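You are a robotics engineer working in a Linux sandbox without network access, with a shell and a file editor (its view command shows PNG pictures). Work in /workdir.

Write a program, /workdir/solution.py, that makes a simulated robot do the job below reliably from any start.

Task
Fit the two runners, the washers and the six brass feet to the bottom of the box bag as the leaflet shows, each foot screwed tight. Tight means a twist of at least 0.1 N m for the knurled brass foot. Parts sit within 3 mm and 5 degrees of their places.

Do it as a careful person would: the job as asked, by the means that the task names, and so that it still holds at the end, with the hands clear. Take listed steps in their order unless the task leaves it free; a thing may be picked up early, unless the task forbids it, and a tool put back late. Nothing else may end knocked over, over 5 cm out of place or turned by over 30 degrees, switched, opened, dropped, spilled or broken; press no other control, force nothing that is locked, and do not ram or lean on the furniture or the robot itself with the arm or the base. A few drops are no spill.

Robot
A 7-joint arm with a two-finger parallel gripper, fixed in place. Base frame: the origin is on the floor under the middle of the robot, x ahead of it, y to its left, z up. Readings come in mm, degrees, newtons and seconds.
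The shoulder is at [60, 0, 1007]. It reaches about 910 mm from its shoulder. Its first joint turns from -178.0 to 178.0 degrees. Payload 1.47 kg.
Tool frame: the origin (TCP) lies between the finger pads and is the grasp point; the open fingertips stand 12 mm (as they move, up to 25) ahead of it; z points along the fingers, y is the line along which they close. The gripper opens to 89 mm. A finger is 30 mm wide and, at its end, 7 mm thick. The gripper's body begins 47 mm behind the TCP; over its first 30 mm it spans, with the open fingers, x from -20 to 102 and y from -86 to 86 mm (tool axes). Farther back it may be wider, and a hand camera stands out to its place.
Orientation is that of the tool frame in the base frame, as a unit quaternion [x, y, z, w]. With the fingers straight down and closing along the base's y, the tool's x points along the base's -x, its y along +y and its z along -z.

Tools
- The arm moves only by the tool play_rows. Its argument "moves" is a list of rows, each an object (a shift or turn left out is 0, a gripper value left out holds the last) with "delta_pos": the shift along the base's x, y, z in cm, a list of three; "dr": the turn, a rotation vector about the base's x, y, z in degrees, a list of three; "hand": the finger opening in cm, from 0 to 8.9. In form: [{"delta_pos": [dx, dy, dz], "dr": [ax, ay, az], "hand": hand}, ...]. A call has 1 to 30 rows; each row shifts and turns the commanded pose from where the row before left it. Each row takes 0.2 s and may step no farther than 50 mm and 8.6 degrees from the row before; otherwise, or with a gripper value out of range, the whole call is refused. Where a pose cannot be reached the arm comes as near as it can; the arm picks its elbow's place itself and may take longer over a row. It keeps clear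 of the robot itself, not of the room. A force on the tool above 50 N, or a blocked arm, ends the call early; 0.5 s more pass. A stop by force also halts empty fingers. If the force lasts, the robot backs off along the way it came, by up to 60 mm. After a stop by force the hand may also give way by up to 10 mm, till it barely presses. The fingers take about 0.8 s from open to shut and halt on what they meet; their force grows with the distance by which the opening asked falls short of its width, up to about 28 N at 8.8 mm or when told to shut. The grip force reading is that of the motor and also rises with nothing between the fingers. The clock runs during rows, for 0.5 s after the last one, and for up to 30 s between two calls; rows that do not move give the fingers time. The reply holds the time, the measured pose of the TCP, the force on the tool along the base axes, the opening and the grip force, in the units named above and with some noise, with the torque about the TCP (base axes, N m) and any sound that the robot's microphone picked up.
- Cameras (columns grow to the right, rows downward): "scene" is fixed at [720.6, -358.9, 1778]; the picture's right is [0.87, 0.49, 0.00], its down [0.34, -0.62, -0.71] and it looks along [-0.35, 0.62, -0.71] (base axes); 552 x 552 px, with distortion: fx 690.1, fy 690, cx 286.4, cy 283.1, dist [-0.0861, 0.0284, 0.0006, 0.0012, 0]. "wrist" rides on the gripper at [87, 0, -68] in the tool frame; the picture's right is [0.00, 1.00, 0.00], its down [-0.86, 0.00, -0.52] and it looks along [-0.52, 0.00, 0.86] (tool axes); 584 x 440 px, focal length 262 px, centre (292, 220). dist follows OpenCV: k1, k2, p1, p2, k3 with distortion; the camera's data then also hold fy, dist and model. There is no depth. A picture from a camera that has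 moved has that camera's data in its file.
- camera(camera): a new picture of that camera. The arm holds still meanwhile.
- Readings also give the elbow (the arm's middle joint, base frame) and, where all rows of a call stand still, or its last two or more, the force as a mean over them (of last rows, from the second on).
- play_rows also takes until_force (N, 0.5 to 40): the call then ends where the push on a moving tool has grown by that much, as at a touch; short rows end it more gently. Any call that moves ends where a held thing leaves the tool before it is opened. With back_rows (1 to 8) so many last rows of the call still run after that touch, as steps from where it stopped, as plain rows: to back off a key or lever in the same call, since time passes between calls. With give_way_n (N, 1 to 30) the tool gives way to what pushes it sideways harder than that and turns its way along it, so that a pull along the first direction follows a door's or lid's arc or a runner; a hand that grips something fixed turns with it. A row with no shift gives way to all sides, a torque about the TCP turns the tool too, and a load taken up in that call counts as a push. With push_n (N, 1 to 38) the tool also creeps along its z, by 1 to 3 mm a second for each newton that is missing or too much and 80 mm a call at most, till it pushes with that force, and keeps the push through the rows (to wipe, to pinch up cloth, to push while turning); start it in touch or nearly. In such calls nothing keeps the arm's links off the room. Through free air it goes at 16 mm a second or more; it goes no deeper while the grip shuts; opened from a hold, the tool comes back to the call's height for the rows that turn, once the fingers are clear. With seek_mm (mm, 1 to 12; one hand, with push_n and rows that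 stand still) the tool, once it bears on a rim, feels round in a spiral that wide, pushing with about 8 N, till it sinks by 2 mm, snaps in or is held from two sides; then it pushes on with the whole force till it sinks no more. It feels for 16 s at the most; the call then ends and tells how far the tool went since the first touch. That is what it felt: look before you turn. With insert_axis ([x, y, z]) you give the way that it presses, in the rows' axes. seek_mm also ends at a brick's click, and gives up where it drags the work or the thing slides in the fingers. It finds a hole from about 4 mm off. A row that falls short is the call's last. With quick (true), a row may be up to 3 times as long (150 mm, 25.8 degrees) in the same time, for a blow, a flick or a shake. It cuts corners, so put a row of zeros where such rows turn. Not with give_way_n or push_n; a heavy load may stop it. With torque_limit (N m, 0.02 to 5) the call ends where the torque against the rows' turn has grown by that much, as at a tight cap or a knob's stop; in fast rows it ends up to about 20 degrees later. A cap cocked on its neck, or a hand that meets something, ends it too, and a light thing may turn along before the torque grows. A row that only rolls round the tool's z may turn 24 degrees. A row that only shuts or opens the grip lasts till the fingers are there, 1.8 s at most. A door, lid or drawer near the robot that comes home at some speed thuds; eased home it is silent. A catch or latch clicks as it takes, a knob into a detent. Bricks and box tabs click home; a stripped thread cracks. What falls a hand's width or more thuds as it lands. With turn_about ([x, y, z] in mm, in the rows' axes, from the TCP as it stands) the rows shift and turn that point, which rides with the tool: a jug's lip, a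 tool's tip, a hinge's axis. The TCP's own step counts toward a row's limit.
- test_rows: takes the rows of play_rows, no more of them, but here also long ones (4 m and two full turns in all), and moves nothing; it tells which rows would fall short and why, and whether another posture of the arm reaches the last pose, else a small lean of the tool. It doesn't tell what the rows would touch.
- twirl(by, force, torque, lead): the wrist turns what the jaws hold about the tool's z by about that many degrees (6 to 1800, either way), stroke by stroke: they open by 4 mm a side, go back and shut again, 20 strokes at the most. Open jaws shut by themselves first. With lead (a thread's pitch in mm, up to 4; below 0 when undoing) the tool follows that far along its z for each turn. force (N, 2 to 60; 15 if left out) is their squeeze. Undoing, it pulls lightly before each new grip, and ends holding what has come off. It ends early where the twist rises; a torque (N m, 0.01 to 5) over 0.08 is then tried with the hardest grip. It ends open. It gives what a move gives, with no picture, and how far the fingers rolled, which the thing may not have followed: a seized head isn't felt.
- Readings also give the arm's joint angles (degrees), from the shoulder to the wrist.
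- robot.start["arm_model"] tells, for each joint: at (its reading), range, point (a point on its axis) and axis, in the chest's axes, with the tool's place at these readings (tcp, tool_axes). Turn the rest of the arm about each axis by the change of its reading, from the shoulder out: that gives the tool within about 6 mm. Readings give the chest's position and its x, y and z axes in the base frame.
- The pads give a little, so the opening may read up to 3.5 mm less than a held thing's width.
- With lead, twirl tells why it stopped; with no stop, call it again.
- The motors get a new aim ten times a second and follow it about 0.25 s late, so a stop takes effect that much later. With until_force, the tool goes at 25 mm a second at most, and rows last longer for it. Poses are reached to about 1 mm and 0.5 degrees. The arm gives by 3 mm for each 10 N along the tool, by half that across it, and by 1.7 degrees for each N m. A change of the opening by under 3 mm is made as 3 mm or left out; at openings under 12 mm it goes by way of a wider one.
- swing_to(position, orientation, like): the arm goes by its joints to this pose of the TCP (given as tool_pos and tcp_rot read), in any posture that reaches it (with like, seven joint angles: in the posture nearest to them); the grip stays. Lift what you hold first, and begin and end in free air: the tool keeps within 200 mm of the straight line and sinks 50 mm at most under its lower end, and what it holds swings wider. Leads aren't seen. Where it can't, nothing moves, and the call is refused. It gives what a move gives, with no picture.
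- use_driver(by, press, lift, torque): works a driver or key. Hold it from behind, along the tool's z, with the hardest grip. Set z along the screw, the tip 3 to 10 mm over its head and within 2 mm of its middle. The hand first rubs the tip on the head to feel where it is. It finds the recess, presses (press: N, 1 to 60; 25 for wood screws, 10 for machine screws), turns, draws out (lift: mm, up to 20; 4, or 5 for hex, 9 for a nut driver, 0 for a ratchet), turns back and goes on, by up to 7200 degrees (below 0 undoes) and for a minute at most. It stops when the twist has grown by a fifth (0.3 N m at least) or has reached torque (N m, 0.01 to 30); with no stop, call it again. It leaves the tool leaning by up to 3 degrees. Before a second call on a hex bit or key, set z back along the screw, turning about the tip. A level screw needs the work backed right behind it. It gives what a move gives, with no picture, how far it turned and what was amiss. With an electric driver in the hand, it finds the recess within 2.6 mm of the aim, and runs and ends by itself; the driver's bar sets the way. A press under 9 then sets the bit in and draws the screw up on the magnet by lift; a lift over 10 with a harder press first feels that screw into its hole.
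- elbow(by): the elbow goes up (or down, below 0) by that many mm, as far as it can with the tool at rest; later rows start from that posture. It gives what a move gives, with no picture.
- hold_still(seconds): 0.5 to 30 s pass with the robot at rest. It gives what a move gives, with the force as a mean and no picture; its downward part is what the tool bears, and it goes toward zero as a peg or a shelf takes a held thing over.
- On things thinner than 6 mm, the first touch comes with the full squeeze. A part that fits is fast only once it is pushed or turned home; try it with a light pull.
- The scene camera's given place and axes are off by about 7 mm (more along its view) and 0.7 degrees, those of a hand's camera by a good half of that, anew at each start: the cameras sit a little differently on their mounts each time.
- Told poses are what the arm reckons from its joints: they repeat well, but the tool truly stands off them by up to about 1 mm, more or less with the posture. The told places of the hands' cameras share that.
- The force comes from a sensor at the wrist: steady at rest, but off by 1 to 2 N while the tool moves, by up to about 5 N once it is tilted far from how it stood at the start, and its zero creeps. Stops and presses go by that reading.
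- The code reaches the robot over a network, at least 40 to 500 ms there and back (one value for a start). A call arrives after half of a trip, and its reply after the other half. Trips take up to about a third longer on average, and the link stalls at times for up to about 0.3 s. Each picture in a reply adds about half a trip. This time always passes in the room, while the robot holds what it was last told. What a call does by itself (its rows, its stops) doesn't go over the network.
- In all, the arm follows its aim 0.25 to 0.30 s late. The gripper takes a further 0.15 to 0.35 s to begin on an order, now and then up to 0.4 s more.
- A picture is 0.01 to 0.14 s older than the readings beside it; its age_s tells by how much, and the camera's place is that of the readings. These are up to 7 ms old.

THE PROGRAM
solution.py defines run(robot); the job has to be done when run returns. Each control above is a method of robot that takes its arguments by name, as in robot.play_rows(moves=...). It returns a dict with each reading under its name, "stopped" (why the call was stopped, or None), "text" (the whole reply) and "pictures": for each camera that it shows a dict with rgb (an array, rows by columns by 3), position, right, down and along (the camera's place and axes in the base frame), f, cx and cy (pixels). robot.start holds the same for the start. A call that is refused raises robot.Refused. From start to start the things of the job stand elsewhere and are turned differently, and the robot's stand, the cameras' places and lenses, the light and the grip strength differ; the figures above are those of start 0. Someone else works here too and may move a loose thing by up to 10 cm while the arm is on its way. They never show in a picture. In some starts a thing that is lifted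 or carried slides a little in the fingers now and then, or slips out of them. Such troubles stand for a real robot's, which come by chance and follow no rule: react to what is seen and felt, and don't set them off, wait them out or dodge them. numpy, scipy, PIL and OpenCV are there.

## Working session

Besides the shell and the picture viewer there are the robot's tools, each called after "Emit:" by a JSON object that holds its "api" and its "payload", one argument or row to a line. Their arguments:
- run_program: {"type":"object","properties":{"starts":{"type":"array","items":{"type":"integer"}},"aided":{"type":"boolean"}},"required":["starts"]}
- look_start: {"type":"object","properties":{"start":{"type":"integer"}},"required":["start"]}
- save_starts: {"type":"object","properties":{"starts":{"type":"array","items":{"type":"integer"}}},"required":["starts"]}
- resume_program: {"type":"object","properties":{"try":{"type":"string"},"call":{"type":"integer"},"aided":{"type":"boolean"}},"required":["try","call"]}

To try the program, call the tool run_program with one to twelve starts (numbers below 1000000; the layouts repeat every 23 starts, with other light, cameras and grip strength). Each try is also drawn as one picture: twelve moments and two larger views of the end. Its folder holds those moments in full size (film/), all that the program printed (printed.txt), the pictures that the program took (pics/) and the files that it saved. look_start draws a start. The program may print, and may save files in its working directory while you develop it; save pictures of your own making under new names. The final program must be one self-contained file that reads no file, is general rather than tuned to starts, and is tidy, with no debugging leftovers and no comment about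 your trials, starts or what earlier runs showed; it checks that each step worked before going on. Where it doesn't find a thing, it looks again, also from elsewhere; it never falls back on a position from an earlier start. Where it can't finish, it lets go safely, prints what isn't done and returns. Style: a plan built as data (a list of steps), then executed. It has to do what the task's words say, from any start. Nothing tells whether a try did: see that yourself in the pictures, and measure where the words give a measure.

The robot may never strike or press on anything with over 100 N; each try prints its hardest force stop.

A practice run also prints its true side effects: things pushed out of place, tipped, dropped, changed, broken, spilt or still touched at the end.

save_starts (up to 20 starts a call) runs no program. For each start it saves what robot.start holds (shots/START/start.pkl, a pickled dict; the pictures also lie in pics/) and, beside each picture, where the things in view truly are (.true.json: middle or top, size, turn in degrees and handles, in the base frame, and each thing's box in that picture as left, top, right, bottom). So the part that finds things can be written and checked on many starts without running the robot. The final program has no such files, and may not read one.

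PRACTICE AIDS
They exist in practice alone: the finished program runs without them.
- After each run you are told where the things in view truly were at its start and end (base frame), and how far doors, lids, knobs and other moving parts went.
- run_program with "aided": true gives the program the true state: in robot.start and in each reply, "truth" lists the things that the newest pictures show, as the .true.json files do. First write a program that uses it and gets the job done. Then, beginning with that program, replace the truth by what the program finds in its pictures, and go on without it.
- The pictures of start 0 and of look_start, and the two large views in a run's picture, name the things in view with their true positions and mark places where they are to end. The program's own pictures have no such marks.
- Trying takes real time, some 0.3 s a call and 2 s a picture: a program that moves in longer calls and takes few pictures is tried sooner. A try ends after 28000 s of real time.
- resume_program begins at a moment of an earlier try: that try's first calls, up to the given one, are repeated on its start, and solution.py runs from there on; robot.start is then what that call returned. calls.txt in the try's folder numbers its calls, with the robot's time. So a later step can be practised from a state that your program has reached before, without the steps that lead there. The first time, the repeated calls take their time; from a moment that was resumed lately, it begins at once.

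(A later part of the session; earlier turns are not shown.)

```bash
cd /workdir; ls; wc -l src/*; cat build.sh; cat src/f_job*
```

```text
__pycache__
build.sh
dev
pics
runs
shots
solution.py
src
start0
  287 src/a_geometry.py
  363 src/b_vision.py
  229 src/c_terrain.py
  319 src/d_planning.py
   98 src/e_arm.py
  445 src/f_job.py
 1741 total
#!/bin/sh
cat src/[a-z]_*.py > solution.py
[ "$1" = final ] || cat dev/hook.py >> solution.py
python3 -m py_compile solution.py
# ---------------------------------------------------------------------------------------------
# The job

class Job:
    """The actions of which the plan is made, and what has been learnt on the way."""

    def __init__(self, robot):
        self.arm = Arm(robot)
        self.mount, self.grey = np.zeros(6), np.full(3, 120.0)
        self.frame = self.top = self.planner = None
        self.stock = None       # the loose parts, if they are known
        self.hold = None        # the part between the jaws
        self.visit = None       # the visit on which the hand is, while it is low down
        self.misses = []        # (place, pose) of the tries that came to nothing
        self.unchecked = False  # whether a part was left at the present seat without being seen there
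        self.surveys = 0
        self.fitted = []

    # Moving about

    def look(self):
        return View(self.arm.picture(), self.mount, self.grey)

    def rejoin(self):
        """Lay the visit's path through the pose that the hand has. Returns how far up it that is."""
        aim, visit = self.arm.aim, self.visit
        risen = (aim.place - visit.pose.place)[2] / visit.way[2]
        visit = replace(visit, pose=aim.leant(-risen * visit.nod))
        self.visit = visit.shifted(aim.place - visit.backed(risen).place)
        return risen

    def leave(self):
        """Come back up the way the hand went down."""
        if self.visit:
            risen, visit, self.visit = self.rejoin(), self.visit, None
            self.arm.move(*visit.path(risen, max(visit.length, risen + 5), 28))

    def go(self, pose):
        self.leave()
        if self.arm.contorted:
            self.straighten()
        self.arm.move(*self.route(pose))
        self.arm.lift_elbow()

    def route(self, pose):
        return self.planner.route(self.arm.aim, pose, round(self.arm.width), self.hold)

    def home(self):
        azimuth = self.arm.body.azimuth(self.frame.origin)
        return Pose(self.arm.body.shoulder * [1, 1, 0] + 380 * heading(azimuth) + UP * (CRUISE + 90), azimuth)

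    def straighten(self):
        """Bring the arm back to its plain posture, well above the bench."""
        arm, home = self.arm, self.home()
        arm.lift_elbow()
        if arm.contorted:
            if arm.follow(self.route(home)):
                arm.move(arm.aim.shifted(UP * (home.place - arm.aim.place)[2]))
            arm.lift_elbow()
            with suppress(Refusal):
                arm.swing(home)

    def enter(self, visit, short):
        """Go in along a visit's path until `short` of its pose; where it is tight, by feel."""
        self.go(visit.backed(visit.length))
        if not self.hold and abs(self.arm.width - visit.opening) > 1:
            self.arm.grip(visit.opening)
        self.visit = visit
        self.arm.move(*visit.path(visit.length, short), **({"until_force": 6} if visit.room < 5 else {}))

    def within_reach(self, pose):
        inward = unit((self.arm.body.shoulder - pose.place) * [1, 1, 0])
        while self.arm.body.slack(pose) < 15 and (self.arm.body.shoulder - pose.place) @ inward > 400:
            pose = pose.shifted(10 * inward)
        return pose

    # Finding things

    def hover(self, spot):
        """Look straight down on a spot from high up."""
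        azimuth = self.arm.body.azimuth(spot)
        self.arm.swing(self.within_reach(
            Pose(spot * [1, 1, 0] - 70 * heading(azimuth) + UP * LOOKOUT, azimuth, CAMERA_PITCH)))
        return find_leather(self.look())

    def sightings(self):
        """Patches of leather: in the fixed camera's picture, then on a sweep over the bench."""
        yield max((find_leather(View(picture)) for picture in (self.arm.picture("scene"), self.arm.picture())),
                  key=len)
        for azimuth in (0, -35, 35):
            yield self.hover(self.arm.body.shoulder + 450 * heading(azimuth))

    def find_bag(self):
        """Set up the bench frame from the outline of the bag."""
        self.arm.move(self.arm.aim.shifted(UP * max(LOOKOUT - self.arm.aim.place[2], 0)))
        for leather in self.sightings():
            if len(leather) < 500:
                continue
            leather = self.hover(leather.mean(axis=0))
            if len(leather) < 500:
                continue
            middle, sides, angle = cv2.minAreaRect(leather[:, :2].astype(np.float32))
            if np.allclose(np.sort(sides), np.multiply(BAG_HALF, 2), atol=45):
                azimuth = self.arm.body.azimuth(np.r_[middle, 0])
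                across = angle + (90 if sides[0] > sides[1] else 0)
                self.frame = Frame(middle, azimuth + (across - azimuth + 90) % 180 - 90)
                return
        raise Setback("the bag is not seen")

    def tour(self, stations):
        """Pictures from poses in the bench frame that are above everything."""
        pictures = []
        for *place, yaw, pitch in stations:
            self.arm.move(self.within_reach(Pose(self.frame.world(place), self.frame.yaw + yaw, pitch)))
            pictures.append(self.arm.picture())
            self.arm.lift_elbow()
        return pictures

    def overview(self):
        """Pictures of the whole bench, from other places each time."""
        shift = 30 * heading(135 * self.surveys) * (self.surveys > 0)
        self.surveys += 1
        return self.tour([(*(place + shift), 0, CAMERA_PITCH) for place in OVERVIEW])

    def get_bearings(self):
        """Find the bag, calibrate the hand's camera on its studs and map the bench."""
        self.find_bag()
        far = self.overview()
        self.grey = table_colour([View(picture) for picture in far], self.frame)
        views = [View(picture, grey=self.grey) for picture in far + self.tour(STUD_VIEWS)]
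        self.mount, self.frame, self.top = calibrate(views, self.frame)
        self.map(views[:len(far)])

    def map(self, views):
        bench = Grid(self.frame, (-300, 280), (-440, 380), 1.5)
        parts = [adjust(part, views, 5 * np.eye(3))[0] for kind in STACK for part in detect(views, kind, bench, TABLE)
                 if (np.abs(self.frame.local(part.place)[:2]) > CRADLE_HALF).any()]
        self.planner = Planner(self.arm.body, Terrain(views, self.frame, self.top, parts + self.fitted))
        bag = Grid(self.frame, (-130, 130), (-190, 190), 1.5)
        parts += [part for kind in (RUNNER, FOOT) for part in detect(views, kind, bag, self.top)]
        parts += stray_washers(views, self.frame, self.top, self.fitted)
        self.stock = [part for part in parts if not any(part.near(seat) for seat in self.fitted)]

    def choose(self, kind):
        """The loose part to take next: one on the bag, else the outer runner or the clearest part."""
        if self.stock is None or not any(part.kind is kind for part in self.stock):
            self.go(self.home())
            self.arm.grip(WIDE_OPEN)
            self.map([View(picture, self.mount, self.grey) for picture in self.overview()])
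        parts = [part for part in self.stock if part.kind is kind]
        if not parts:
            raise Setback(f"no loose {kind.name} is seen")
        return min(parts, key=lambda part: (len(self.missed(part)), not self.planner.terrain.on_bag(part.place),
                                            self.frame.local(part.place)[0] * (kind is RUNNER)))

    def examine(self, rough):
        """Look closely at a part from two sides. Returns its exact pose, or None if it is not there."""
        views = []
        for pose in self.planner.lookouts(rough, len(self.missed(rough))):
            self.go(pose)
            views.append(self.look())
        return locate(rough, views)

    def missed(self, part):
        return [pose for place, pose in self.misses if norm(place - part.place) < 12]

    # Taking and setting down

    def pick(self, kind):
        """Take a loose part and lift it clear."""
        arm = self.arm
        rough = self.choose(kind)
        shunned = [pose for pose in self.missed(rough) if pose]
        stock, self.stock = self.stock, None
        self.misses.append((rough.place, None))
        self.planner.terrain.take(rough)
        others = [other for other in stock if other is not rough]
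        for other in others:
            if not self.planner.terrain.on_bag(other.place):
                self.planner.terrain.put(other)
        self.leave()
        arm.grip(kind.width + GAP)
        part = self.examine(rough)
        if not part:
            raise Setback(f"the {kind.name} is not where it was seen")
        visit = self.planner.grasp(part, shunned)
        if not visit:
            self.drag(part)
            raise Setback(f"the {kind.name} lay in too tight a place and had to be drawn out")
        self.enter(visit, 30)
        shift = self.last_look(part)
        part, self.visit = part.nudged(shift), visit.shifted(shift)
        self.misses[-1] = (rough.place, visit.pose)
        short = arm.feel(self.visit.path(30, 0, 2), 5)
        if short > 3:
            raise Setback(f"the fingers met something {short:.0f} mm above the {kind.name}")
        arm.grip(0)
        if abs(arm.width - kind.width) > 3:
            raise Setback(f"the jaws shut to {arm.width:.0f} mm instead of on the {kind.name}")
        self.hold = Hold.of(part, arm.pose)
        self.leave()
        self.check_grip()
        self.misses.pop()
        self.stock = others

    def drag(self, part):
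        """Press one fingertip on a part and draw it to where the jaws can get round it."""
        start, *onward = self.planner.dragging(part, len(self.misses))
        self.enter(start, 15)
        if not 0 < self.arm.feel(start.path(15, -5, 1), 3) < 10:
            raise Setback(f"the fingertip does not meet the top of the {part.kind.name}")
        self.visit, height = onward[-1], UP * (self.arm.aim.place - start.pose.place)[2]
        self.arm.follow([self.arm.aim] * 5 + [visit.pose.shifted(height) for visit in onward], step=4,
                        push_n=5, insert_axis=[0, 0, -1])

    def last_look(self, part):
        """Make sure that the part is still there. Returns how far it is from where it was seen."""
        view = self.look()
        if self.planner.terrain.hides(view.place, part.place) or len(self.missed(part)) > 2:
            return np.zeros(3)
        fit, error, _ = adjust(part, [view], 2 * np.eye(3)[:2], slacks=(6, 1))
        if error > 1.2 or norm(fit.place - part.place) > 4:
            raise Setback(f"the {part.kind.name} has moved")
        return fit.place - part.place

    def check_grip(self):
        if abs(self.arm.width - self.hold.kind.width) > 4:
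            kind, self.hold = self.hold.kind, None
            raise Setback(f"the {kind.name} has slipped out of the fingers")

    def let_go(self):
        self.arm.grip(self.visit.opening)
        self.hold = None

    def set_down(self):
        """Put the held part on the bag, between the studs, from where it can be taken squarely."""
        taken = [part.place for part in self.stock or ()]
        visit = self.planner.resting_place(self.hold, self.top, taken)
        self.enter(visit, 10)
        self.check_grip()
        self.arm.feel(visit.path(10, -3, 1), 2.5)
        part = self.hold.part(self.arm.pose)
        self.let_go()
        self.leave()
        if self.stock is not None:
            place = np.r_[part.place[:2], self.top + part.kind.height / 2]
            self.stock.append(Part(part.kind, place, about_z(bearing(part.turn.apply([1, 0, 0])))))

    # Fitting

    def seat(self, kind, spot):
        """A part as it is to end up."""
        below = sum(other.height for other in STACK[:STACK.index(kind)])
        spot = (spot[0], 0) if kind is RUNNER else spot
        return Part(kind, self.frame.world([*spot, self.top + below + kind.height / 2]),
                    about_z(self.frame.yaw + 90))

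    def ready(self, hold, leeway=1.0):
        """Whether a part is held so that it can go on a stud."""
        if hold.askew:
            return False
        if hold.kind is FOOT:
            return abs(hold.lean) < 3 * leeway and abs(hold.middle[0]) < 1.1 * leeway
        return abs(hold.lean) <= MAX_LEAN + leeway

    def bag_shift(self, view, seat):
        """How far the studs by a seat appear from where the bench frame has them."""
        shifts = []
        for spot in product(STUD_ROWS, STUD_COLUMNS):
            tip = self.frame.world([*spot, self.top + STUD_LENGTH])
            stack = sum(kind.height for kind in STACK
                        if any(self.seat(kind, spot).near(part) for part in self.fitted))
            across, along = np.abs(self.frame.local(tip) - self.frame.local(seat.place))[:2]
            if across > 1 if seat.kind is RUNNER else across + along < 1:
                fit, error, _ = adjust(Part(stud(stack), tip), [view], 2 * np.eye(3)[:2], slacks=(5, 1))
                if error < 1.2:
                    shifts.append(fit.place - tip)
        if not shifts:
            raise Setback("the stud is not where it was")
        return np.median(shifts, axis=0)

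    def sight_hold(self):
        """See how the part lies in the jaws now. Returns the picture, and the part as it shows there."""
        self.check_grip()
        view, pose = self.look(), self.arm.pose
        expected = self.hold.part(pose)
        sight, across = unit(expected.place - view.place), pose.axes[1]
        held, error, _ = adjust(expected, [view], [2 * np.cross(sight, across), 0.5 * across, 0.5 * sight],
                                [1.5 * across], slacks=(8, 1))
        if error <= 1.2:
            self.hold = Hold.of(held, pose)
        self.hold = replace(self.hold, askew=error > 1.2 or norm(held.place - expected.place) > 3)
        return view, held

    def line_up(self, seat):
        """Hover over a seat and aim the visit exactly, by a picture of the held part and the studs."""
        arm, kind = self.arm, seat.kind
        self.enter(self.planner.fitting(self.hold, seat), self.top + STUD_LENGTH - seat.bottom + 22)
        view, held = self.sight_hold()
        if not self.ready(self.hold, leeway=2.0):
            raise Setback(f"the {kind.name} has slid in the jaws")
        level = replace(self.visit.pose, pitch=self.hold.lean) if kind is RUNNER else self.visit.pose
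        goal = seat.place + self.bag_shift(view, seat) + arm.aim.place - arm.pose.place
        self.visit = replace(self.visit, pose=level.bringing(arm.pose.axes @ (held.place - arm.pose.place), goal))

    def lower(self, seat):
        """Put the held part on its stud, as far as it goes without force."""
        kind, entry = seat.kind, self.top + STUD_LENGTH - seat.bottom
        self.line_up(seat)
        self.arm.move(self.visit.backed(entry + 6), step=12)
        self.arm.feel(self.visit.path(entry + 6, -2, 1), 3)
        if self.rejoin() < entry - 0.3:
            self.arm.settle()
        self.check_grip()
        if self.rejoin() > (3.5 if kind is RUNNER else entry - 0.8):
            raise Setback(f"the {kind.name} does not go on its stud")
        if kind is WASHER and not self.threaded():
            raise Setback("the stud does not show through the washer")

    def threaded(self):
        """Whether the stud's tip is seen in the middle of the held washer."""
        view, middle = self.look(), self.hold.part(self.arm.pose).place
        tip = np.r_[middle[:2], self.top + STUD_LENGTH]
        return (view.lookup(view.brass > 0.2, tip + lathe((1.5, -2))).any()
                and view.lookup(view.black, middle + lathe((8, WASHER.height / 2))).mean() > 0.7)

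    def tighten(self):
        """Screw down the foot that is between the jaws."""
        self.hold = None
        for _ in range(4):
            stopped = self.arm.act("twirl", by=1800, lead=THREAD_PITCH, torque=TORQUE)
            if stopped and "torque" in stopped:
                return
            if stopped:
                raise Setback(f"the foot was not screwed on: {stopped}")
        raise Setback("the foot does not get tight")

    def confirm(self, seat):
        """Rise a little and see that the part sits where it belongs."""
        risen = self.rejoin()
        self.arm.move(*self.visit.path(risen, risen + 25))
        outline = replace(seat, kind=replace(seat.kind, marks=seat.kind.marks[:1]))
        fit, error, _ = adjust(outline, [self.look()], 3 * np.eye(3)[:2], slacks=(8, 1))
        if error > 1.2 or norm(fit.place - seat.place) > 2.5:
            raise Setback(f"the {seat.kind.name} does not sit in its place")

    def fetch(self, kind):
        """Get a part into the jaws so that it can go on a stud, by way of the bag if need be."""
        for _ in range(5):
            if not self.hold:
                self.pick(kind)
            if self.ready(self.hold):
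                return
            self.set_down()
        raise Setback(f"the {kind.name} cannot be taken squarely")

    def resume(self, seat):
        """After a setback at a seat, look what is there. Returns whether the part is in place."""
        part = self.examine(seat)
        if not part or norm((part.place - seat.place)[:2]) > 2.5:
            return False
        if seat.kind is not FOOT:
            return abs(part.place[2] - seat.place[2]) < 2 and part.tilt < 4
        if part.tilt > 20:
            return False
        square = Hold(FOOT, UP * (FINGER_TIP + FOOT.side[0] + FOOT.tips), 0)
        self.enter(self.planner.fitting(square, part), 20)
        if self.arm.feel(self.visit.path(20, 0, 2), 5) > 3:
            raise Setback("the fingers do not get round the foot on its stud")
        self.tighten()
        self.confirm(seat)
        return True

    def fit(self, kind, spot):
        seat = self.seat(kind, spot)
        if not (self.unchecked and self.resume(seat)):
            self.unchecked = False
            self.fetch(kind)
            self.lower(seat)
            stock, self.stock, self.unchecked = self.stock, None, True
            if kind is FOOT:
                self.tighten()
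            else:
                self.let_go()
            self.confirm(seat)
            self.stock = stock
        self.leave()
        self.unchecked = False
        self.fitted.append(seat)
        self.planner.terrain.put(seat)

    def withdraw(self):
        """Set down whatever is still held and take the hand clear."""
        if self.hold:
            self.set_down()
        if self.planner:
            self.go(self.home())

    def recover(self):
        """Free the fingers unless they hold a part, and come up if the hand is low down."""
        if self.hold and abs(self.arm.width - self.hold.kind.width) > 4:
            self.hold = None
        if not self.hold and (self.arm.width < 10 or self.arm.reading["finger_force"] > 10):
            self.arm.grip(np.clip(self.arm.width + GAP, FOOT.width + GAP, WIDE_OPEN))
        self.leave()


@dataclass(frozen=True)
class Step:
    title: str
    action: object
    arguments: tuple = ()


def make_plan():
    rows = dict(zip(("far", "near"), STUD_ROWS))
    columns = dict(zip(("left", "middle", "right"), STUD_COLUMNS))
    plan = [Step("find the bag and the parts", Job.get_bearings)]
    plan += [Step(f"lay the {row} runner", Job.fit, (RUNNER, (rows[row], 0))) for row in rows]
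    for kind, verb in ((WASHER, "put on"), (FOOT, "screw on")):
        plan += [Step(f"{verb} the {row} {column} {kind.name}", Job.fit, (kind, (rows[row], columns[column])))
                 for row, column in product(rows, columns)]
    return plan


def attempt(job, step):
    """Carry out a step, trying again after setbacks. Returns whether it was done."""
    for _ in range(TRIES):
        try:
            job.recover()
            step.action(job, *step.arguments)
            return True
        except Setback as setback:
            print(f"{step.title}: {setback}")
    return False


def run(robot):
    job, plan = Job(robot), make_plan()
    while plan and attempt(job, plan[0]):
        plan.pop(0)
    last = Step("withdraw the hand", Job.withdraw)
    if not attempt(job, last):
        plan.append(last)
    print("Not done: " + "; ".join(step.title for step in plan) if plan else "The job is done.")
```

```bash
cd /workdir; cat src/a_*; cat src/d_*
```

```text
"""Fit two runners, six washers and six brass feet to the studs of an upturned box bag.

Lengths are in mm, angles in degrees and forces in N. The bench frame has its origin under the
middle of the bag, x away from the robot and y along the bag, to the left.
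"""
from contextlib import suppress
from dataclasses import dataclass, field, replace
from functools import cached_property, lru_cache
from itertools import combinations, islice, product

import cv2
import numpy as np
from scipy import ndimage
from scipy.optimize import differential_evolution, least_squares
from scipy.spatial.transform import Rotation as Rot

# The workplace.
TABLE = 740.0
BOARD = TABLE + 8
PEG_SHOULDER = TABLE + 16
BAG_TOP = TABLE + 123
CRADLE_FLOOR = TABLE + 16
CRADLE_TOP = TABLE + 62
TALLEST = TABLE + 272
BAG_HALF = (65, 118)
CRADLE_HALF = (83, 135)
LEAFLET_LEAN = 30.0
WALL_GAP = 22.0
STUD_ROWS = (37.0, -37.0)
STUD_COLUMNS = (85.0, 0.0, -85.0)
STUD_LENGTH = 19.0
THREAD_PITCH = 0.8

# The hand, in the tool frame.
FINGER_TIP = 25.0
FINGER_HALF = 15.0
FINGER_THICKNESS = 7.0
FINGER_LINK = 55.0
WIDE_OPEN = 89.0
CAMERA = np.array([87.0, 0.0, -68.0])
CAMERA_PITCH = 31.0

# The arm: how far the links' axes lie off the lines from joint to joint.
ELBOW_CRANK = 22.9
FOREARM_CRANK = 12.8

GAP = 12.0                  # how much wider than a part the jaws open
PITCH_RANGE = (-30.0, 56.0)
MAX_ROLL = 20.0
MAX_LEAN = 14.0             # of the hand, when it puts a runner or washer on
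MIN_GAP = 3.0               # between a finger and the part that it is to take
DRAG = 70.0                 # how far a part is drawn when the jaws cannot get round it
TIGHT = 20.0                # the cost above which a grasp is searched for more finely
MAX_TWIST = 145.0           # of the last joint
EASY_BEND = 25.0            # of the wrist, which may flip over when it is straight
MIN_BEND = 5.0
CRUISE = BAG_TOP + 77       # a height at which the hand clears the bag
LOOKOUT = TALLEST + 108     # a height at which the arm may swing about
TORQUE = 0.15               # N m
TRIES = 9
UP = np.array([0.0, 0.0, 1.0])

# Places in the bench frame from which the whole bench is seen, and poses close to the studs.
OVERVIEW = [np.array([x, y, TALLEST + 48]) for x, y in
            ((-210, 0), (-210, 190), (30, 190), (80, 0), (30, -250), (-210, -250), (-100, -60))]
STUD_VIEWS = [(-60, 0, CRUISE, 0, 0), (0, 0, CRUISE - 10, -90, 0), (-30, 0, CRUISE - 10, 0, CAMERA_PITCH),
              (0, 0, CRUISE - 10, 90, 0)]


class Setback(Exception):
    """A try at a step has failed; the step may be tried again."""


class Refusal(Setback):
    """The robot has turned a call down, and nothing has moved."""


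# ---------------------------------------------------------------------------------------------
# Geometry

def first(entry):
    return entry[0]


def heading(angle):
    return np.array([np.cos(np.radians(angle)), np.sin(np.radians(angle)), 0.0])


def bearing(vector):
    return np.degrees(np.arctan2(vector[1], vector[0]))


def wrap(angle):
    return (angle + 180) % 360 - 180


def norm(vectors):
    return np.linalg.norm(vectors, axis=-1)


def unit(vectors):
    return vectors / norm(vectors)[..., None]


def about_z(angle):
    return Rot.from_euler("z", angle, degrees=True)


def lathe(*profile, count=32):
    """Points on the rings (radius, height) of a turned body."""
    angles = np.linspace(0, 2 * np.pi, count, endpoint=False)
    return np.vstack([np.c_[r * np.cos(angles), r * np.sin(angles), np.full(count, z)]
                      for r, z in profile])


@dataclass(frozen=True, eq=False)
class Pose:
    """A tool pose: fingers down and camera towards `yaw`; `pitch` lifts the camera's side."""
    place: np.ndarray
    yaw: float
    pitch: float = 0.0
    roll: float = 0.0

    @classmethod
    def of(cls, place, turn):
        yaw, dip, roll = (turn * Rot.from_quat([1, 0, 0, 0])).as_euler("ZYX", degrees=True)
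        return cls(np.array(place, float), yaw, -dip, roll)

    @classmethod
    def read(cls, reading):
        return cls.of(reading["tool_pos"], Rot.from_quat(reading["tcp_rot"]))

    @cached_property
    def turn(self):
        upright = Rot.from_euler("ZYX", [self.yaw, -self.pitch, self.roll], degrees=True)
        return upright * Rot.from_quat([1, 0, 0, 0])

    @cached_property
    def axes(self):
        return self.turn.as_matrix().T

    def world(self, points):
        return self.place + points @ self.axes

    def shifted(self, shift):
        return replace(self, place=self.place + shift)

    def bringing(self, point, goal):
        """The same attitude, placed so that a point of the tool frame lies at `goal`."""
        return self.shifted(goal - self.world(point))

    def leant(self, twist):
        """Turned by a rotation vector about the point between the ends of the pads."""
        if not np.any(twist):
            return self
        pivot = UP * (FINGER_TIP - 5)
        turned = Pose.of(self.place, Rot.from_rotvec(twist, degrees=True) * self.turn)
        return turned.bringing(pivot, self.world(pivot))


class Frame:
    """The bench frame; heights are the same as in the base frame."""

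    def __init__(self, middle, yaw):
        self.origin = np.array([middle[0], middle[1], 0.0])
        self.yaw = yaw
        self.axes = about_z(yaw).as_matrix().T

    def world(self, points):
        return self.origin + np.asarray(points, float) @ self.axes

    def local(self, points):
        return (points - self.origin) @ self.axes.T


class Grid:
    """Square cells on the bench."""

    def __init__(self, frame, xs, ys, cell):
        self.frame, self.cell, self.corner = frame, cell, np.array([xs[0], ys[0]])
        self.x, self.y = np.meshgrid(np.arange(*xs, cell), np.arange(*ys, cell), indexing="ij")
        self.points = frame.world(np.dstack([self.x, self.y, np.zeros(self.x.shape)]))

    def index(self, points):
        return (self.frame.local(points)[..., :2] - self.corner) / self.cell

    def cells(self, points):
        index = np.rint(self.index(points)).astype(int)
        return tuple(np.clip(index[..., k], 0, self.x.shape[k] - 1) for k in (0, 1))

    def box(self, half, radius=0.0, middle=(0, 0)):
        over = [np.maximum(np.abs(along - at) - size + radius, 0)
                for along, at, size in zip((self.x, self.y), middle, half)]
        return np.hypot(*over) <= radius


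# ---------------------------------------------------------------------------------------------
# The parts

@dataclass(frozen=True, eq=False)
class Kind:
    """A sort of part. Its own frame has the origin in its middle and z along its hole."""
    name: str
    width: float        # between the jaws
    height: float
    side: tuple         # heights between which its side is straight
    tips: float         # how far above its underside the fingertips should end
    body: np.ndarray    # points on its surface
    marks: tuple        # (picture layer, points) of each convex shape that shows in pictures


RUNNER_BODY = np.vstack([lathe((13, -4), (13, 4), count=16) + [x, 0, 0] for x in (-92, 0, 92)])
RUNNER_HOLES = tuple(("dark", lathe((3, 4)) + [x, 0, 0]) for x in STUD_COLUMNS)
WASHER_BODY = lathe((12, -2), (12, 2))
FOOT_BODY = lathe((9, -6.75), (9, 3.5), (8.2, 5.4), (4, 6.75))

RUNNER = Kind("runner", 26, 8, (-4, 4), -1.0, RUNNER_BODY, (("tan", RUNNER_BODY), *RUNNER_HOLES))
WASHER = Kind("washer", 24, 4, (-2, 2), -3.0, WASHER_BODY, (("rubber", WASHER_BODY),))
FOOT = Kind("foot", 18, 13.5, (-6.75, 3.5), 2.5, FOOT_BODY, (("knurl", FOOT_BODY),))
STACK = (RUNNER, WASHER, FOOT)


def stud(stack):
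    """What shows of a stud above a stack of parts and inside their hole; the origin is its tip."""
    length, sunk = STUD_LENGTH - stack, 1.5 if stack else 0
    body = lathe((2.5, -length - sunk), (2.5, -2), (1, 0))
    return Kind("stud", 5, length, (-length, -2), 0, body, (("brass", body),))


@dataclass(frozen=True, eq=False)
class Part:
    kind: Kind
    place: np.ndarray
    turn: Rot = Rot.identity()

    @property
    def axis(self):
        return self.turn.apply(UP)

    @property
    def tilt(self):
        return np.degrees(np.arccos(np.clip(self.axis[2], -1, 1)))

    @cached_property
    def body(self):
        return self.place + self.turn.apply(self.kind.body)

    @property
    def bottom(self):
        return self.body[:, 2].min()

    @property
    def top(self):
        return self.body[:, 2].max()

    def near(self, other):
        return self.kind is other.kind and norm(self.place - other.place) < 8

    def marks(self):
        return [(cue, self.place + self.turn.apply(points)) for cue, points in self.kind.marks]

    def nudged(self, shift, twist=(0, 0, 0)):
        return Part(self.kind, self.place + shift, Rot.from_rotvec(twist, degrees=True) * self.turn)


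@dataclass(frozen=True, eq=False)
class Hold:
    """A part between the jaws: its middle in the tool frame, and the pitch that sets it upright."""
    kind: Kind
    middle: np.ndarray
    lean: float
    askew: bool = False     # taken with the jaws at a slant or slid since, so that its pose is in doubt

    @classmethod
    def of(cls, part, pose):
        """The hold after the jaws have shut, pushing the part along its support to their middle."""
        across = pose.axes[1] * [1, 1, 0]
        offset = part.place - pose.place
        offset = offset - across * (pose.axes[1] @ offset) / (across @ across)
        x, _, z = pose.axes @ part.axis
        return cls(part.kind, pose.axes @ offset, np.degrees(np.arctan2(x, -z)), abs(pose.roll) > 2)

    def part(self, pose):
        level = Pose(np.zeros(3), 0, self.lean)
        return Part(self.kind, pose.world(self.middle), pose.turn * level.turn.inv())


# ---------------------------------------------------------------------------------------------
# Planning

@dataclass(frozen=True, eq=False)
class Visit:
    """A pose low down and the path by which the hand leaves it, with the room along that path."""
    pose: Pose
    opening: float
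    way: np.ndarray = field(default_factory=UP.copy)
    curl: np.ndarray = 0.0
    nod: np.ndarray = 0.0
    room: float = np.inf

    def backed(self, distance):
        return self.pose.shifted(self.way * distance + self.curl * distance ** 2).leant(self.nod * distance)

    @property
    def length(self):
        return max(CRUISE - self.pose.place[2], 40) / self.way[2]

    def path(self, start, end, step=12):
        return [self.backed(at) for at in np.linspace(start, end, int(abs(end - start) / step) + 2)[1:]]

    def shifted(self, shift):
        return replace(self, pose=self.pose.shifted(shift))


def penalty(room):
    return 2 * max(8 - room, 0) + 6 * max(2 - room, 0) + 20 * max(-room, 0)


def refine(cost, start, spread, seed):
    """The option of least cost within `spread` of `start`."""
    found = differential_evolution(lambda share: min(cost(start + spread * share), 1e4), [(-1, 1)] * len(start),
                                   x0=np.zeros(len(start)), popsize=8, maxiter=45, polish=False, seed=seed)
    return start + spread * found.x


def lowest_tip(pose, opening):
    return pose.world(fingers(opening)[0])[:, 2].min()


def releases(hold):
    """The ways to set a held part down, as (cost, pitch), the best first.

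    It may be left to fall through some tilt. A foot that cannot be turned upright in one go is
    laid on its side or, failing that, left upside down.
    """
    rests = {RUNNER: [(0, 0, 0)], WASHER: [(0, 62, 0)], FOOT: [(0, 35, 0), (90, 16, 50), (180, 10, 100)]}
    options = []
    for turned, allowed, cost in rests[hold.kind]:
        for goal in {hold.lean + turned, hold.lean - turned}:
            pitches = np.unique(np.clip(goal + np.arange(-64, 65, 8), *PITCH_RANGE))
            for pitch in pitches[np.abs(goal - pitches) <= allowed + 1e-6]:
                release = Pose(np.zeros(3), 0, pitch)
                drop = hold.part(release).bottom - lowest_tip(release, hold.kind.width)
                if drop <= 7:
                    options.append((cost + 0.4 * abs(goal - pitch) + max(drop - 1, 0), pitch))
    return sorted(options)


class Planner:
    """Chooses poses and paths that the arm can reach and that keep clear of the terrain."""

    def __init__(self, body, terrain):
        self.body, self.terrain, self.frame = body, terrain, terrain.grid.frame

    def reaches(self, pose, spare=0.2, least_bend=MIN_BEND):
        *_, bend, twist = self.body.posture(pose)
        return self.body.slack(pose) >= spare and bend >= least_bend and abs(twist) <= MAX_TWIST

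    def strain(self, pose):
        """What speaks against a pose for the arm's sake: stretched, cramped, straight or twisted."""
        *_, bend, twist = self.body.posture(pose)
        cramped = 320 - min(norm(self.body.wrist(pose) - self.body.shoulder),
                            norm((pose.place - self.body.shoulder)[:2]))
        return (0.3 * max(12 - self.body.slack(pose), 0) + 0.1 * max(cramped, 0)
                + 0.3 * max(EASY_BEND - bend, 0) + 0.01 * abs(twist))

    def room(self, poses, opening, hold=None):
        least = np.inf
        for pose in poses:
            points = self.body.points(pose, opening)
            if hold:
                points = np.vstack([points, hold.part(pose).body + 2 * UP])
            least = min(least, self.terrain.room(points))
        return least

    def route(self, start, goal, opening, hold):
        """The most direct of a few ways to the goal that has room enough."""
        def raised(pose):
            return pose.shifted(UP * max(CRUISE - pose.place[2], 0))

        def over_bag(pose):
            return Pose(self.frame.world([-30, 0, CRUISE + 20]), pose.yaw)

        def merit(corners):
            poses = [pose for leg in zip([start] + corners, corners) for pose in self.body.between(*leg, 20)]
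            if any(self.body.slack(pose) < 0 for pose in poses[1:]):
                return -np.inf
            return min(self.room(poses, opening, hold), enough)

        enough = min(25, self.room([start, goal], opening, hold) - 2)
        up, down = raised(start), raised(goal)
        routes = [[], [up, down], [up, replace(up, place=down.place), down],
                  [up, replace(down, place=up.place), down], [up, over_bag(up), over_bag(down), down]]
        best = max(([*corners, goal] for corners in routes), key=merit)
        if merit(best) < min(enough, 3):
            raise Setback("there is no free way")
        return best

    def visit(self, pose, opening, hold=None):
        """The roomiest way in to a pose; at full stretch it has to curl towards the robot."""
        inward = unit((self.body.shoulder - pose.place) * [1, 1, 0])
        ways = (-pose.axes[2], unit(UP - pose.axes[2]), UP)
        best, most = Visit(pose, opening, room=-np.inf), min(self.room([pose], opening, hold), 12)
        for curl, way in product((0, 1 / 1100, 1 / 500), ways):
            visit = Visit(pose, opening, way, curl * inward)
            poses = [pose] + visit.path(0, visit.length, 10)
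            if best.room < most and all(self.reaches(pose) for pose in poses):
                visit = replace(visit, room=min(self.room(poses, opening, hold), most))
                best = max(best, visit, key=lambda visit: visit.room)
        return best

    def sights(self, part, tries):
        """Poses from which the camera has a close, free view of a part, the best first; others each try."""
        options = sorted(product((175, 215, 260, 320), (0.47, 0.85), range(0, 360, 45), (0, 45, -45, 90, -90),
                                 (CAMERA_PITCH, 10, 50)),
                         key=lambda option: option[0] * (1 + option[1]) + abs(option[3]) + abs(option[4] - 31))
        for height, slant, side, yaw, pitch in options:
            sight = UP + slant * heading(self.frame.yaw + 90 + side + 110 * tries)
            eye = part.place + height * sight
            pose = Pose(eye, self.frame.yaw + yaw, pitch).bringing(CAMERA, eye)
            seen = (part.body - eye) @ replace(pose, pitch=pitch - CAMERA_PITCH).axes.T
            ahead, aside = (seen[:, :2] / seen[:, 2:]).T
            if (ahead.min() > -0.08 and ahead.max() < 0.7 and np.abs(aside).max() < 0.95
                    and self.reaches(pose, 30, EASY_BEND) and self.strain(pose) < 4
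                    and not any(self.terrain.hides(eye, point) for point in part.body[::len(part.body) // 9])
                    and self.room([pose, pose.shifted(UP * 40)], part.kind.width + GAP) >= 20):
                yield sight, pose

    def lookouts(self, part, tries):
        """Two poses from which the camera sees a part closely, from different sides."""
        for apart in (0.6, 0.3):
            sights = self.sights(part, tries)
            for sight, pose in islice(sights, 1):
                for other_sight, other_pose in sights:
                    if norm(sight - other_sight) > apart:
                        return pose, other_pose
        raise Setback(f"the {part.kind.name} cannot be looked at closely")

    def finger_pose(self, part, yaw, pitch, roll, offset, *gaps):
        """The pose that puts the pads beside a part, `offset` from their middle, as low as is wanted."""
        kind = part.kind
        pose = Pose(part.place, yaw, pitch, roll).bringing(np.array([offset, -np.diff(gaps)[0] / 2, 0]), part.place)
        tips = np.multiply((-1, 1), np.add(gaps, kind.width / 2 + 2))
        floors = self.terrain.level(part.place + np.outer(tips, pose.axes[1]))
        wanted = -7.0 if roll else kind.tips if part.tilt < 12 and not pitch else min(kind.tips, 1.0)
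        wanted -= retreat(kind.width + np.ptp(gaps)) * (np.ptp(gaps) > GAP)
        low = max(part.bottom + wanted, min(max(part.bottom, floors.min()), floors.max()) + 1.0)
        lowest = min(lowest_tip(pose, kind.width), lowest_tip(pose, kind.width + sum(gaps)))
        return pose.shifted(pose.axes[2] * (low - lowest) / pose.axes[2, 2])

    def grip_cost(self, part, pose):
        """How poor a grip is: little of the part on a pad, or awkward to set down."""
        hold, kind = Hold.of(part, pose), part.kind
        across = np.cross(part.axis, pose.axes[1])
        line = np.linspace(*kind.side, 24)[:, None] * part.axis
        strip = np.stack([line - 2 * across, line + 2 * across]) @ pose.axes.T
        flank = pose.axes @ np.cross(across, part.axis) * kind.width / 2
        met = pose.axes @ (part.place - pose.place)
        touches = np.array([hold.middle - flank, hold.middle + flank,
                            met + np.sign(met[1]) * flank + UP * retreat(kind.width + 2 * abs(met[1]))])
        points = strip + touches[:, None, None]
        share = ((np.abs(points[..., 0]) < FINGER_HALF - 1) & (points[..., 2] < FINGER_TIP)).all(1).mean(1).min()
        ways = releases(hold)
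        return 8 * (1 - share) + 100 * max(0.55 - share, 0) + ways[0][0] if share >= 0.3 and ways else np.inf

    def grasp_options(self, part):
        """Grasps as (yaw, pitch, roll, offset, gap, gap), and how far they may be varied.

        With unequal gaps the nearer finger draws the part away from what stands beside it.
        """
        yaws, spread = self.frame.yaw + np.arange(0, 360, 15), np.array([15, 12, 10, 6, 16, 16])
        pitches, offsets = (0, 2, 5, 8, 12, 16, 22, 30, 38, 44, 50, -5, -10, -15, -20, -28), (0, -6, -12, 6, 12)
        slants = [(roll, GAP / 2, GAP / 2) for roll in (0, 7, -7, 13, -13, 18, -18)] + [(0, MIN_GAP, MIN_GAP)]
        if part.kind is WASHER:
            spread[4:] = 3
        else:
            slants += [(0, *gaps[::order]) for gaps in ((4, 24), (4, 44)) for order in (1, -1)]
        if part.kind is RUNNER:
            yaws, pitches, offsets = bearing(part.turn.apply([1, 0, 0])) + np.array([0, 180]), (0, 8, -8), (0,)
            spread[[0, 3]] = 0
        elif 12 < part.tilt < 168:
            yaws, spread[0] = bearing(part.axis) + np.array([0, 180]), 20
        return [np.array([yaw, pitch, roll, offset, *gaps])
                for yaw, pitch, (roll, *gaps), offset in product(yaws, pitches, slants, offsets)], spread

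    def grasp(self, part, shunned):
        """The best visit that takes the part, avoiding attitudes that have failed on it; None if there is none."""
        width = part.kind.width
        detour = 40 if self.terrain.on_bag(part.place) and part.tilt < 12 else 6

        def plainness(option):
            yaw, pitch, roll, offset, *gaps = option
            regrip = roll or abs(pitch) > MAX_LEAN or part.kind is FOOT and (pitch or offset)
            tried = sum(abs(wrap(yaw - pose.yaw)) < 25 and abs(pitch - pose.pitch) < 6 for pose in shunned)
            return (0.15 * abs(pitch) + 0.5 * abs(roll) + 0.2 * abs(offset) + detour * bool(regrip)
                    + 30 * tried
                    + sum(max(0.7 * (GAP / 2 - gap), 0.09 * (gap - GAP / 2)) for gap in gaps))

        def pose_of(option):
            """The pose, the opening, and the room that the jaws find as they draw the part along."""
            pose = self.finger_pose(part, *option)
            shut = self.room([pose], width, Hold.of(part, pose)) if np.ptp(option[4:]) > GAP else np.inf
            return pose, round(width + option[4:].sum(), 1), shut + 2

        def cost(option, bound=np.inf):
            """What speaks against the final pose; infinite once it is known to exceed the bound."""
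            if min(option[4:]) < MIN_GAP or width + sum(option[4:]) > WIDE_OPEN or abs(option[2]) > MAX_ROLL:
                return np.inf
            pose, opening, shut = pose_of(option)
            beyond = max(1 - self.body.slack(pose), 0)
            if not self.reaches(pose, -10):
                return np.inf
            total = (plainness(option) + self.strain(pose) + 30 * beyond
                     + penalty(min(self.room([pose], opening), shut)))
            return total + self.grip_cost(part, pose) if total < bound else np.inf

        def way_in(option):
            pose, opening, shut = pose_of(option)
            visit = self.visit(pose, opening)
            loss = penalty(visit.room) - penalty(min(self.room([pose], opening), shut))
            return cost(option) + max(loss, 0), replace(visit, room=min(visit.room, shut))

        options, spread = self.grasp_options(part)
        best, ranked = (np.inf, None), []
        for option in sorted(options, key=plainness):
            if plainness(option) >= best[0]:
                break
            ranked.append((cost(option, best[0] + 20), option))
            if ranked[-1][0] < best[0]:
                best = min(best, way_in(option), key=first)
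        if best[0] > TIGHT and (not best[1] or best[1].room < 6):
            starts = []
            for worth, option in sorted(ranked, key=first):
                if worth < np.inf and all(abs(wrap(option[0] - other[0])) > 20 for other in starts):
                    starts.append(option)
            best = min([best] + [way_in(refine(cost, start, spread, len(shunned))) for start in starts[:3]],
                       key=first)
        return best[1] if best[1] and best[1].room >= -1.5 else None

    def dragging(self, part, seed):
        """Visits along which one fingertip, pressed on top of a part, draws it to where there is more room."""
        crown, back = np.r_[part.place[:2], part.top], heading(self.body.azimuth(part.place) - 90)

        def stroke(option):
            """The poses, each leant back as far as the arm needs, the opening and the part's shift."""
            yaw, pitch, roll, offset, opening, direction = option
            poses, opening, shift = [], round(opening), DRAG * heading(direction)
            tip = np.array([offset, np.sign(roll) * (opening / 2 + FINGER_THICKNESS), FINGER_TIP - retreat(opening)])
            for goal in crown + np.outer((0, 0.5, 1), shift):
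                pose = Pose(goal, yaw, pitch, roll).bringing(tip, goal)
                for _ in range(3):
                    pose = pose.leant(max(2 - self.body.slack(pose), 0) / 4.5 * back).bringing(tip, goal)
                poses.append(pose)
            return poses, opening, shift

        def cost(option):
            poses, opening, shift = stroke(option)
            if not all(map(self.reaches, poses)):
                return np.inf
            rooms = [self.room([pose], opening) for pose in poses]
            track = min(self.terrain.room(part.body + share * shift + 3 * UP) for share in (0.3, 0.6, 1, 1.3))
            sunk = max(crown[2] - 2.5 - lowest_tip(poses[0], opening), 0)
            elbowroom = self.terrain.room(np.array([crown + shift + 80 * UP]))
            return penalty(min(rooms)) + penalty(track) + 10 * sunk - elbowroom

        spread = np.array([45, 30, 19, 12, 44, 180])
        options = [refine(cost, np.array([self.frame.yaw + turn, 0, roll, 0, 44, self.frame.yaw]), spread, seed)
                   for turn, roll in product((-45, 45), (-19, 19))]
        poses, opening, _ = stroke(min(options, key=cost))
        visits = [self.visit(pose, opening) for pose in poses]
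        if min(visits[0].room, visits[-1].room) < -0.5:
            raise Setback(f"the {part.kind.name} cannot be reached where it lies")
        return visits

    def fitting(self, hold, seat):
        """A visit that brings the held part straight down to its seat; at full stretch the hand leans back."""
        back = heading(self.body.azimuth(seat.place) - 90)
        turns = (90, -90) if hold.kind is RUNNER else range(-180, 180, 15)
        poses = [Pose(seat.place, self.frame.yaw + turn, 0 if hold.kind is FOOT else hold.lean) for turn in turns]
        for lean, nod in [(0, 0), *product(np.arange(0, 5, 0.25), [0.07])]:
            visits = [Visit(pose.leant(lean * back).bringing(hold.middle, seat.place), hold.kind.width + GAP,
                            nod=nod * back) for pose in poses]
            visits = [visit for visit in visits if all(self.reaches(visit.backed(at), 1.5) for at in (0, 50))]
            if visits:
                return min(visits, key=lambda visit: penalty(self.room([visit.backed(20)], visit.opening))
                           + 3 * self.strain(visit.pose))
        raise Setback(f"the {hold.kind.name}'s stud cannot be reached")

    def resting_place(self, hold, top, taken):
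        """A visit that sets the held part down on the bag, in the lane between the studs."""
        kind, best = hold.kind, (np.inf, None)
        yaws = (90, -90) if kind is RUNNER else range(0, 360, 30)
        for (cost, pitch), y, yaw, gap in product(releases(hold), (-42.5, 42.5, 0), yaws, (GAP, 2 * MIN_GAP)):
            spot = self.frame.world([-5 * (kind is RUNNER), y, top])
            cost += 25 * (y in STUD_COLUMNS and kind is not RUNNER)
            pose = Pose(spot, self.frame.yaw + yaw, pitch).bringing(hold.middle, spot)
            pose = pose.shifted(UP * (top - min(hold.part(pose).bottom, lowest_tip(pose, kind.width) - 0.5)))
            cost += self.strain(pose) + 0.3 * (GAP - gap) + 100 * any(norm((at - spot)[:2]) < 40 for at in taken)
            if self.reaches(pose) and cost + penalty(self.room([pose], kind.width + gap, hold)) < best[0]:
                visit = self.visit(pose, kind.width + gap, hold)
                best = min(best, (cost + penalty(visit.room), visit), key=first)
        if not best[1] or best[1].room < -1.5:
            raise Setback(f"there is nowhere to set the {kind.name} down")
        return best[1]
```

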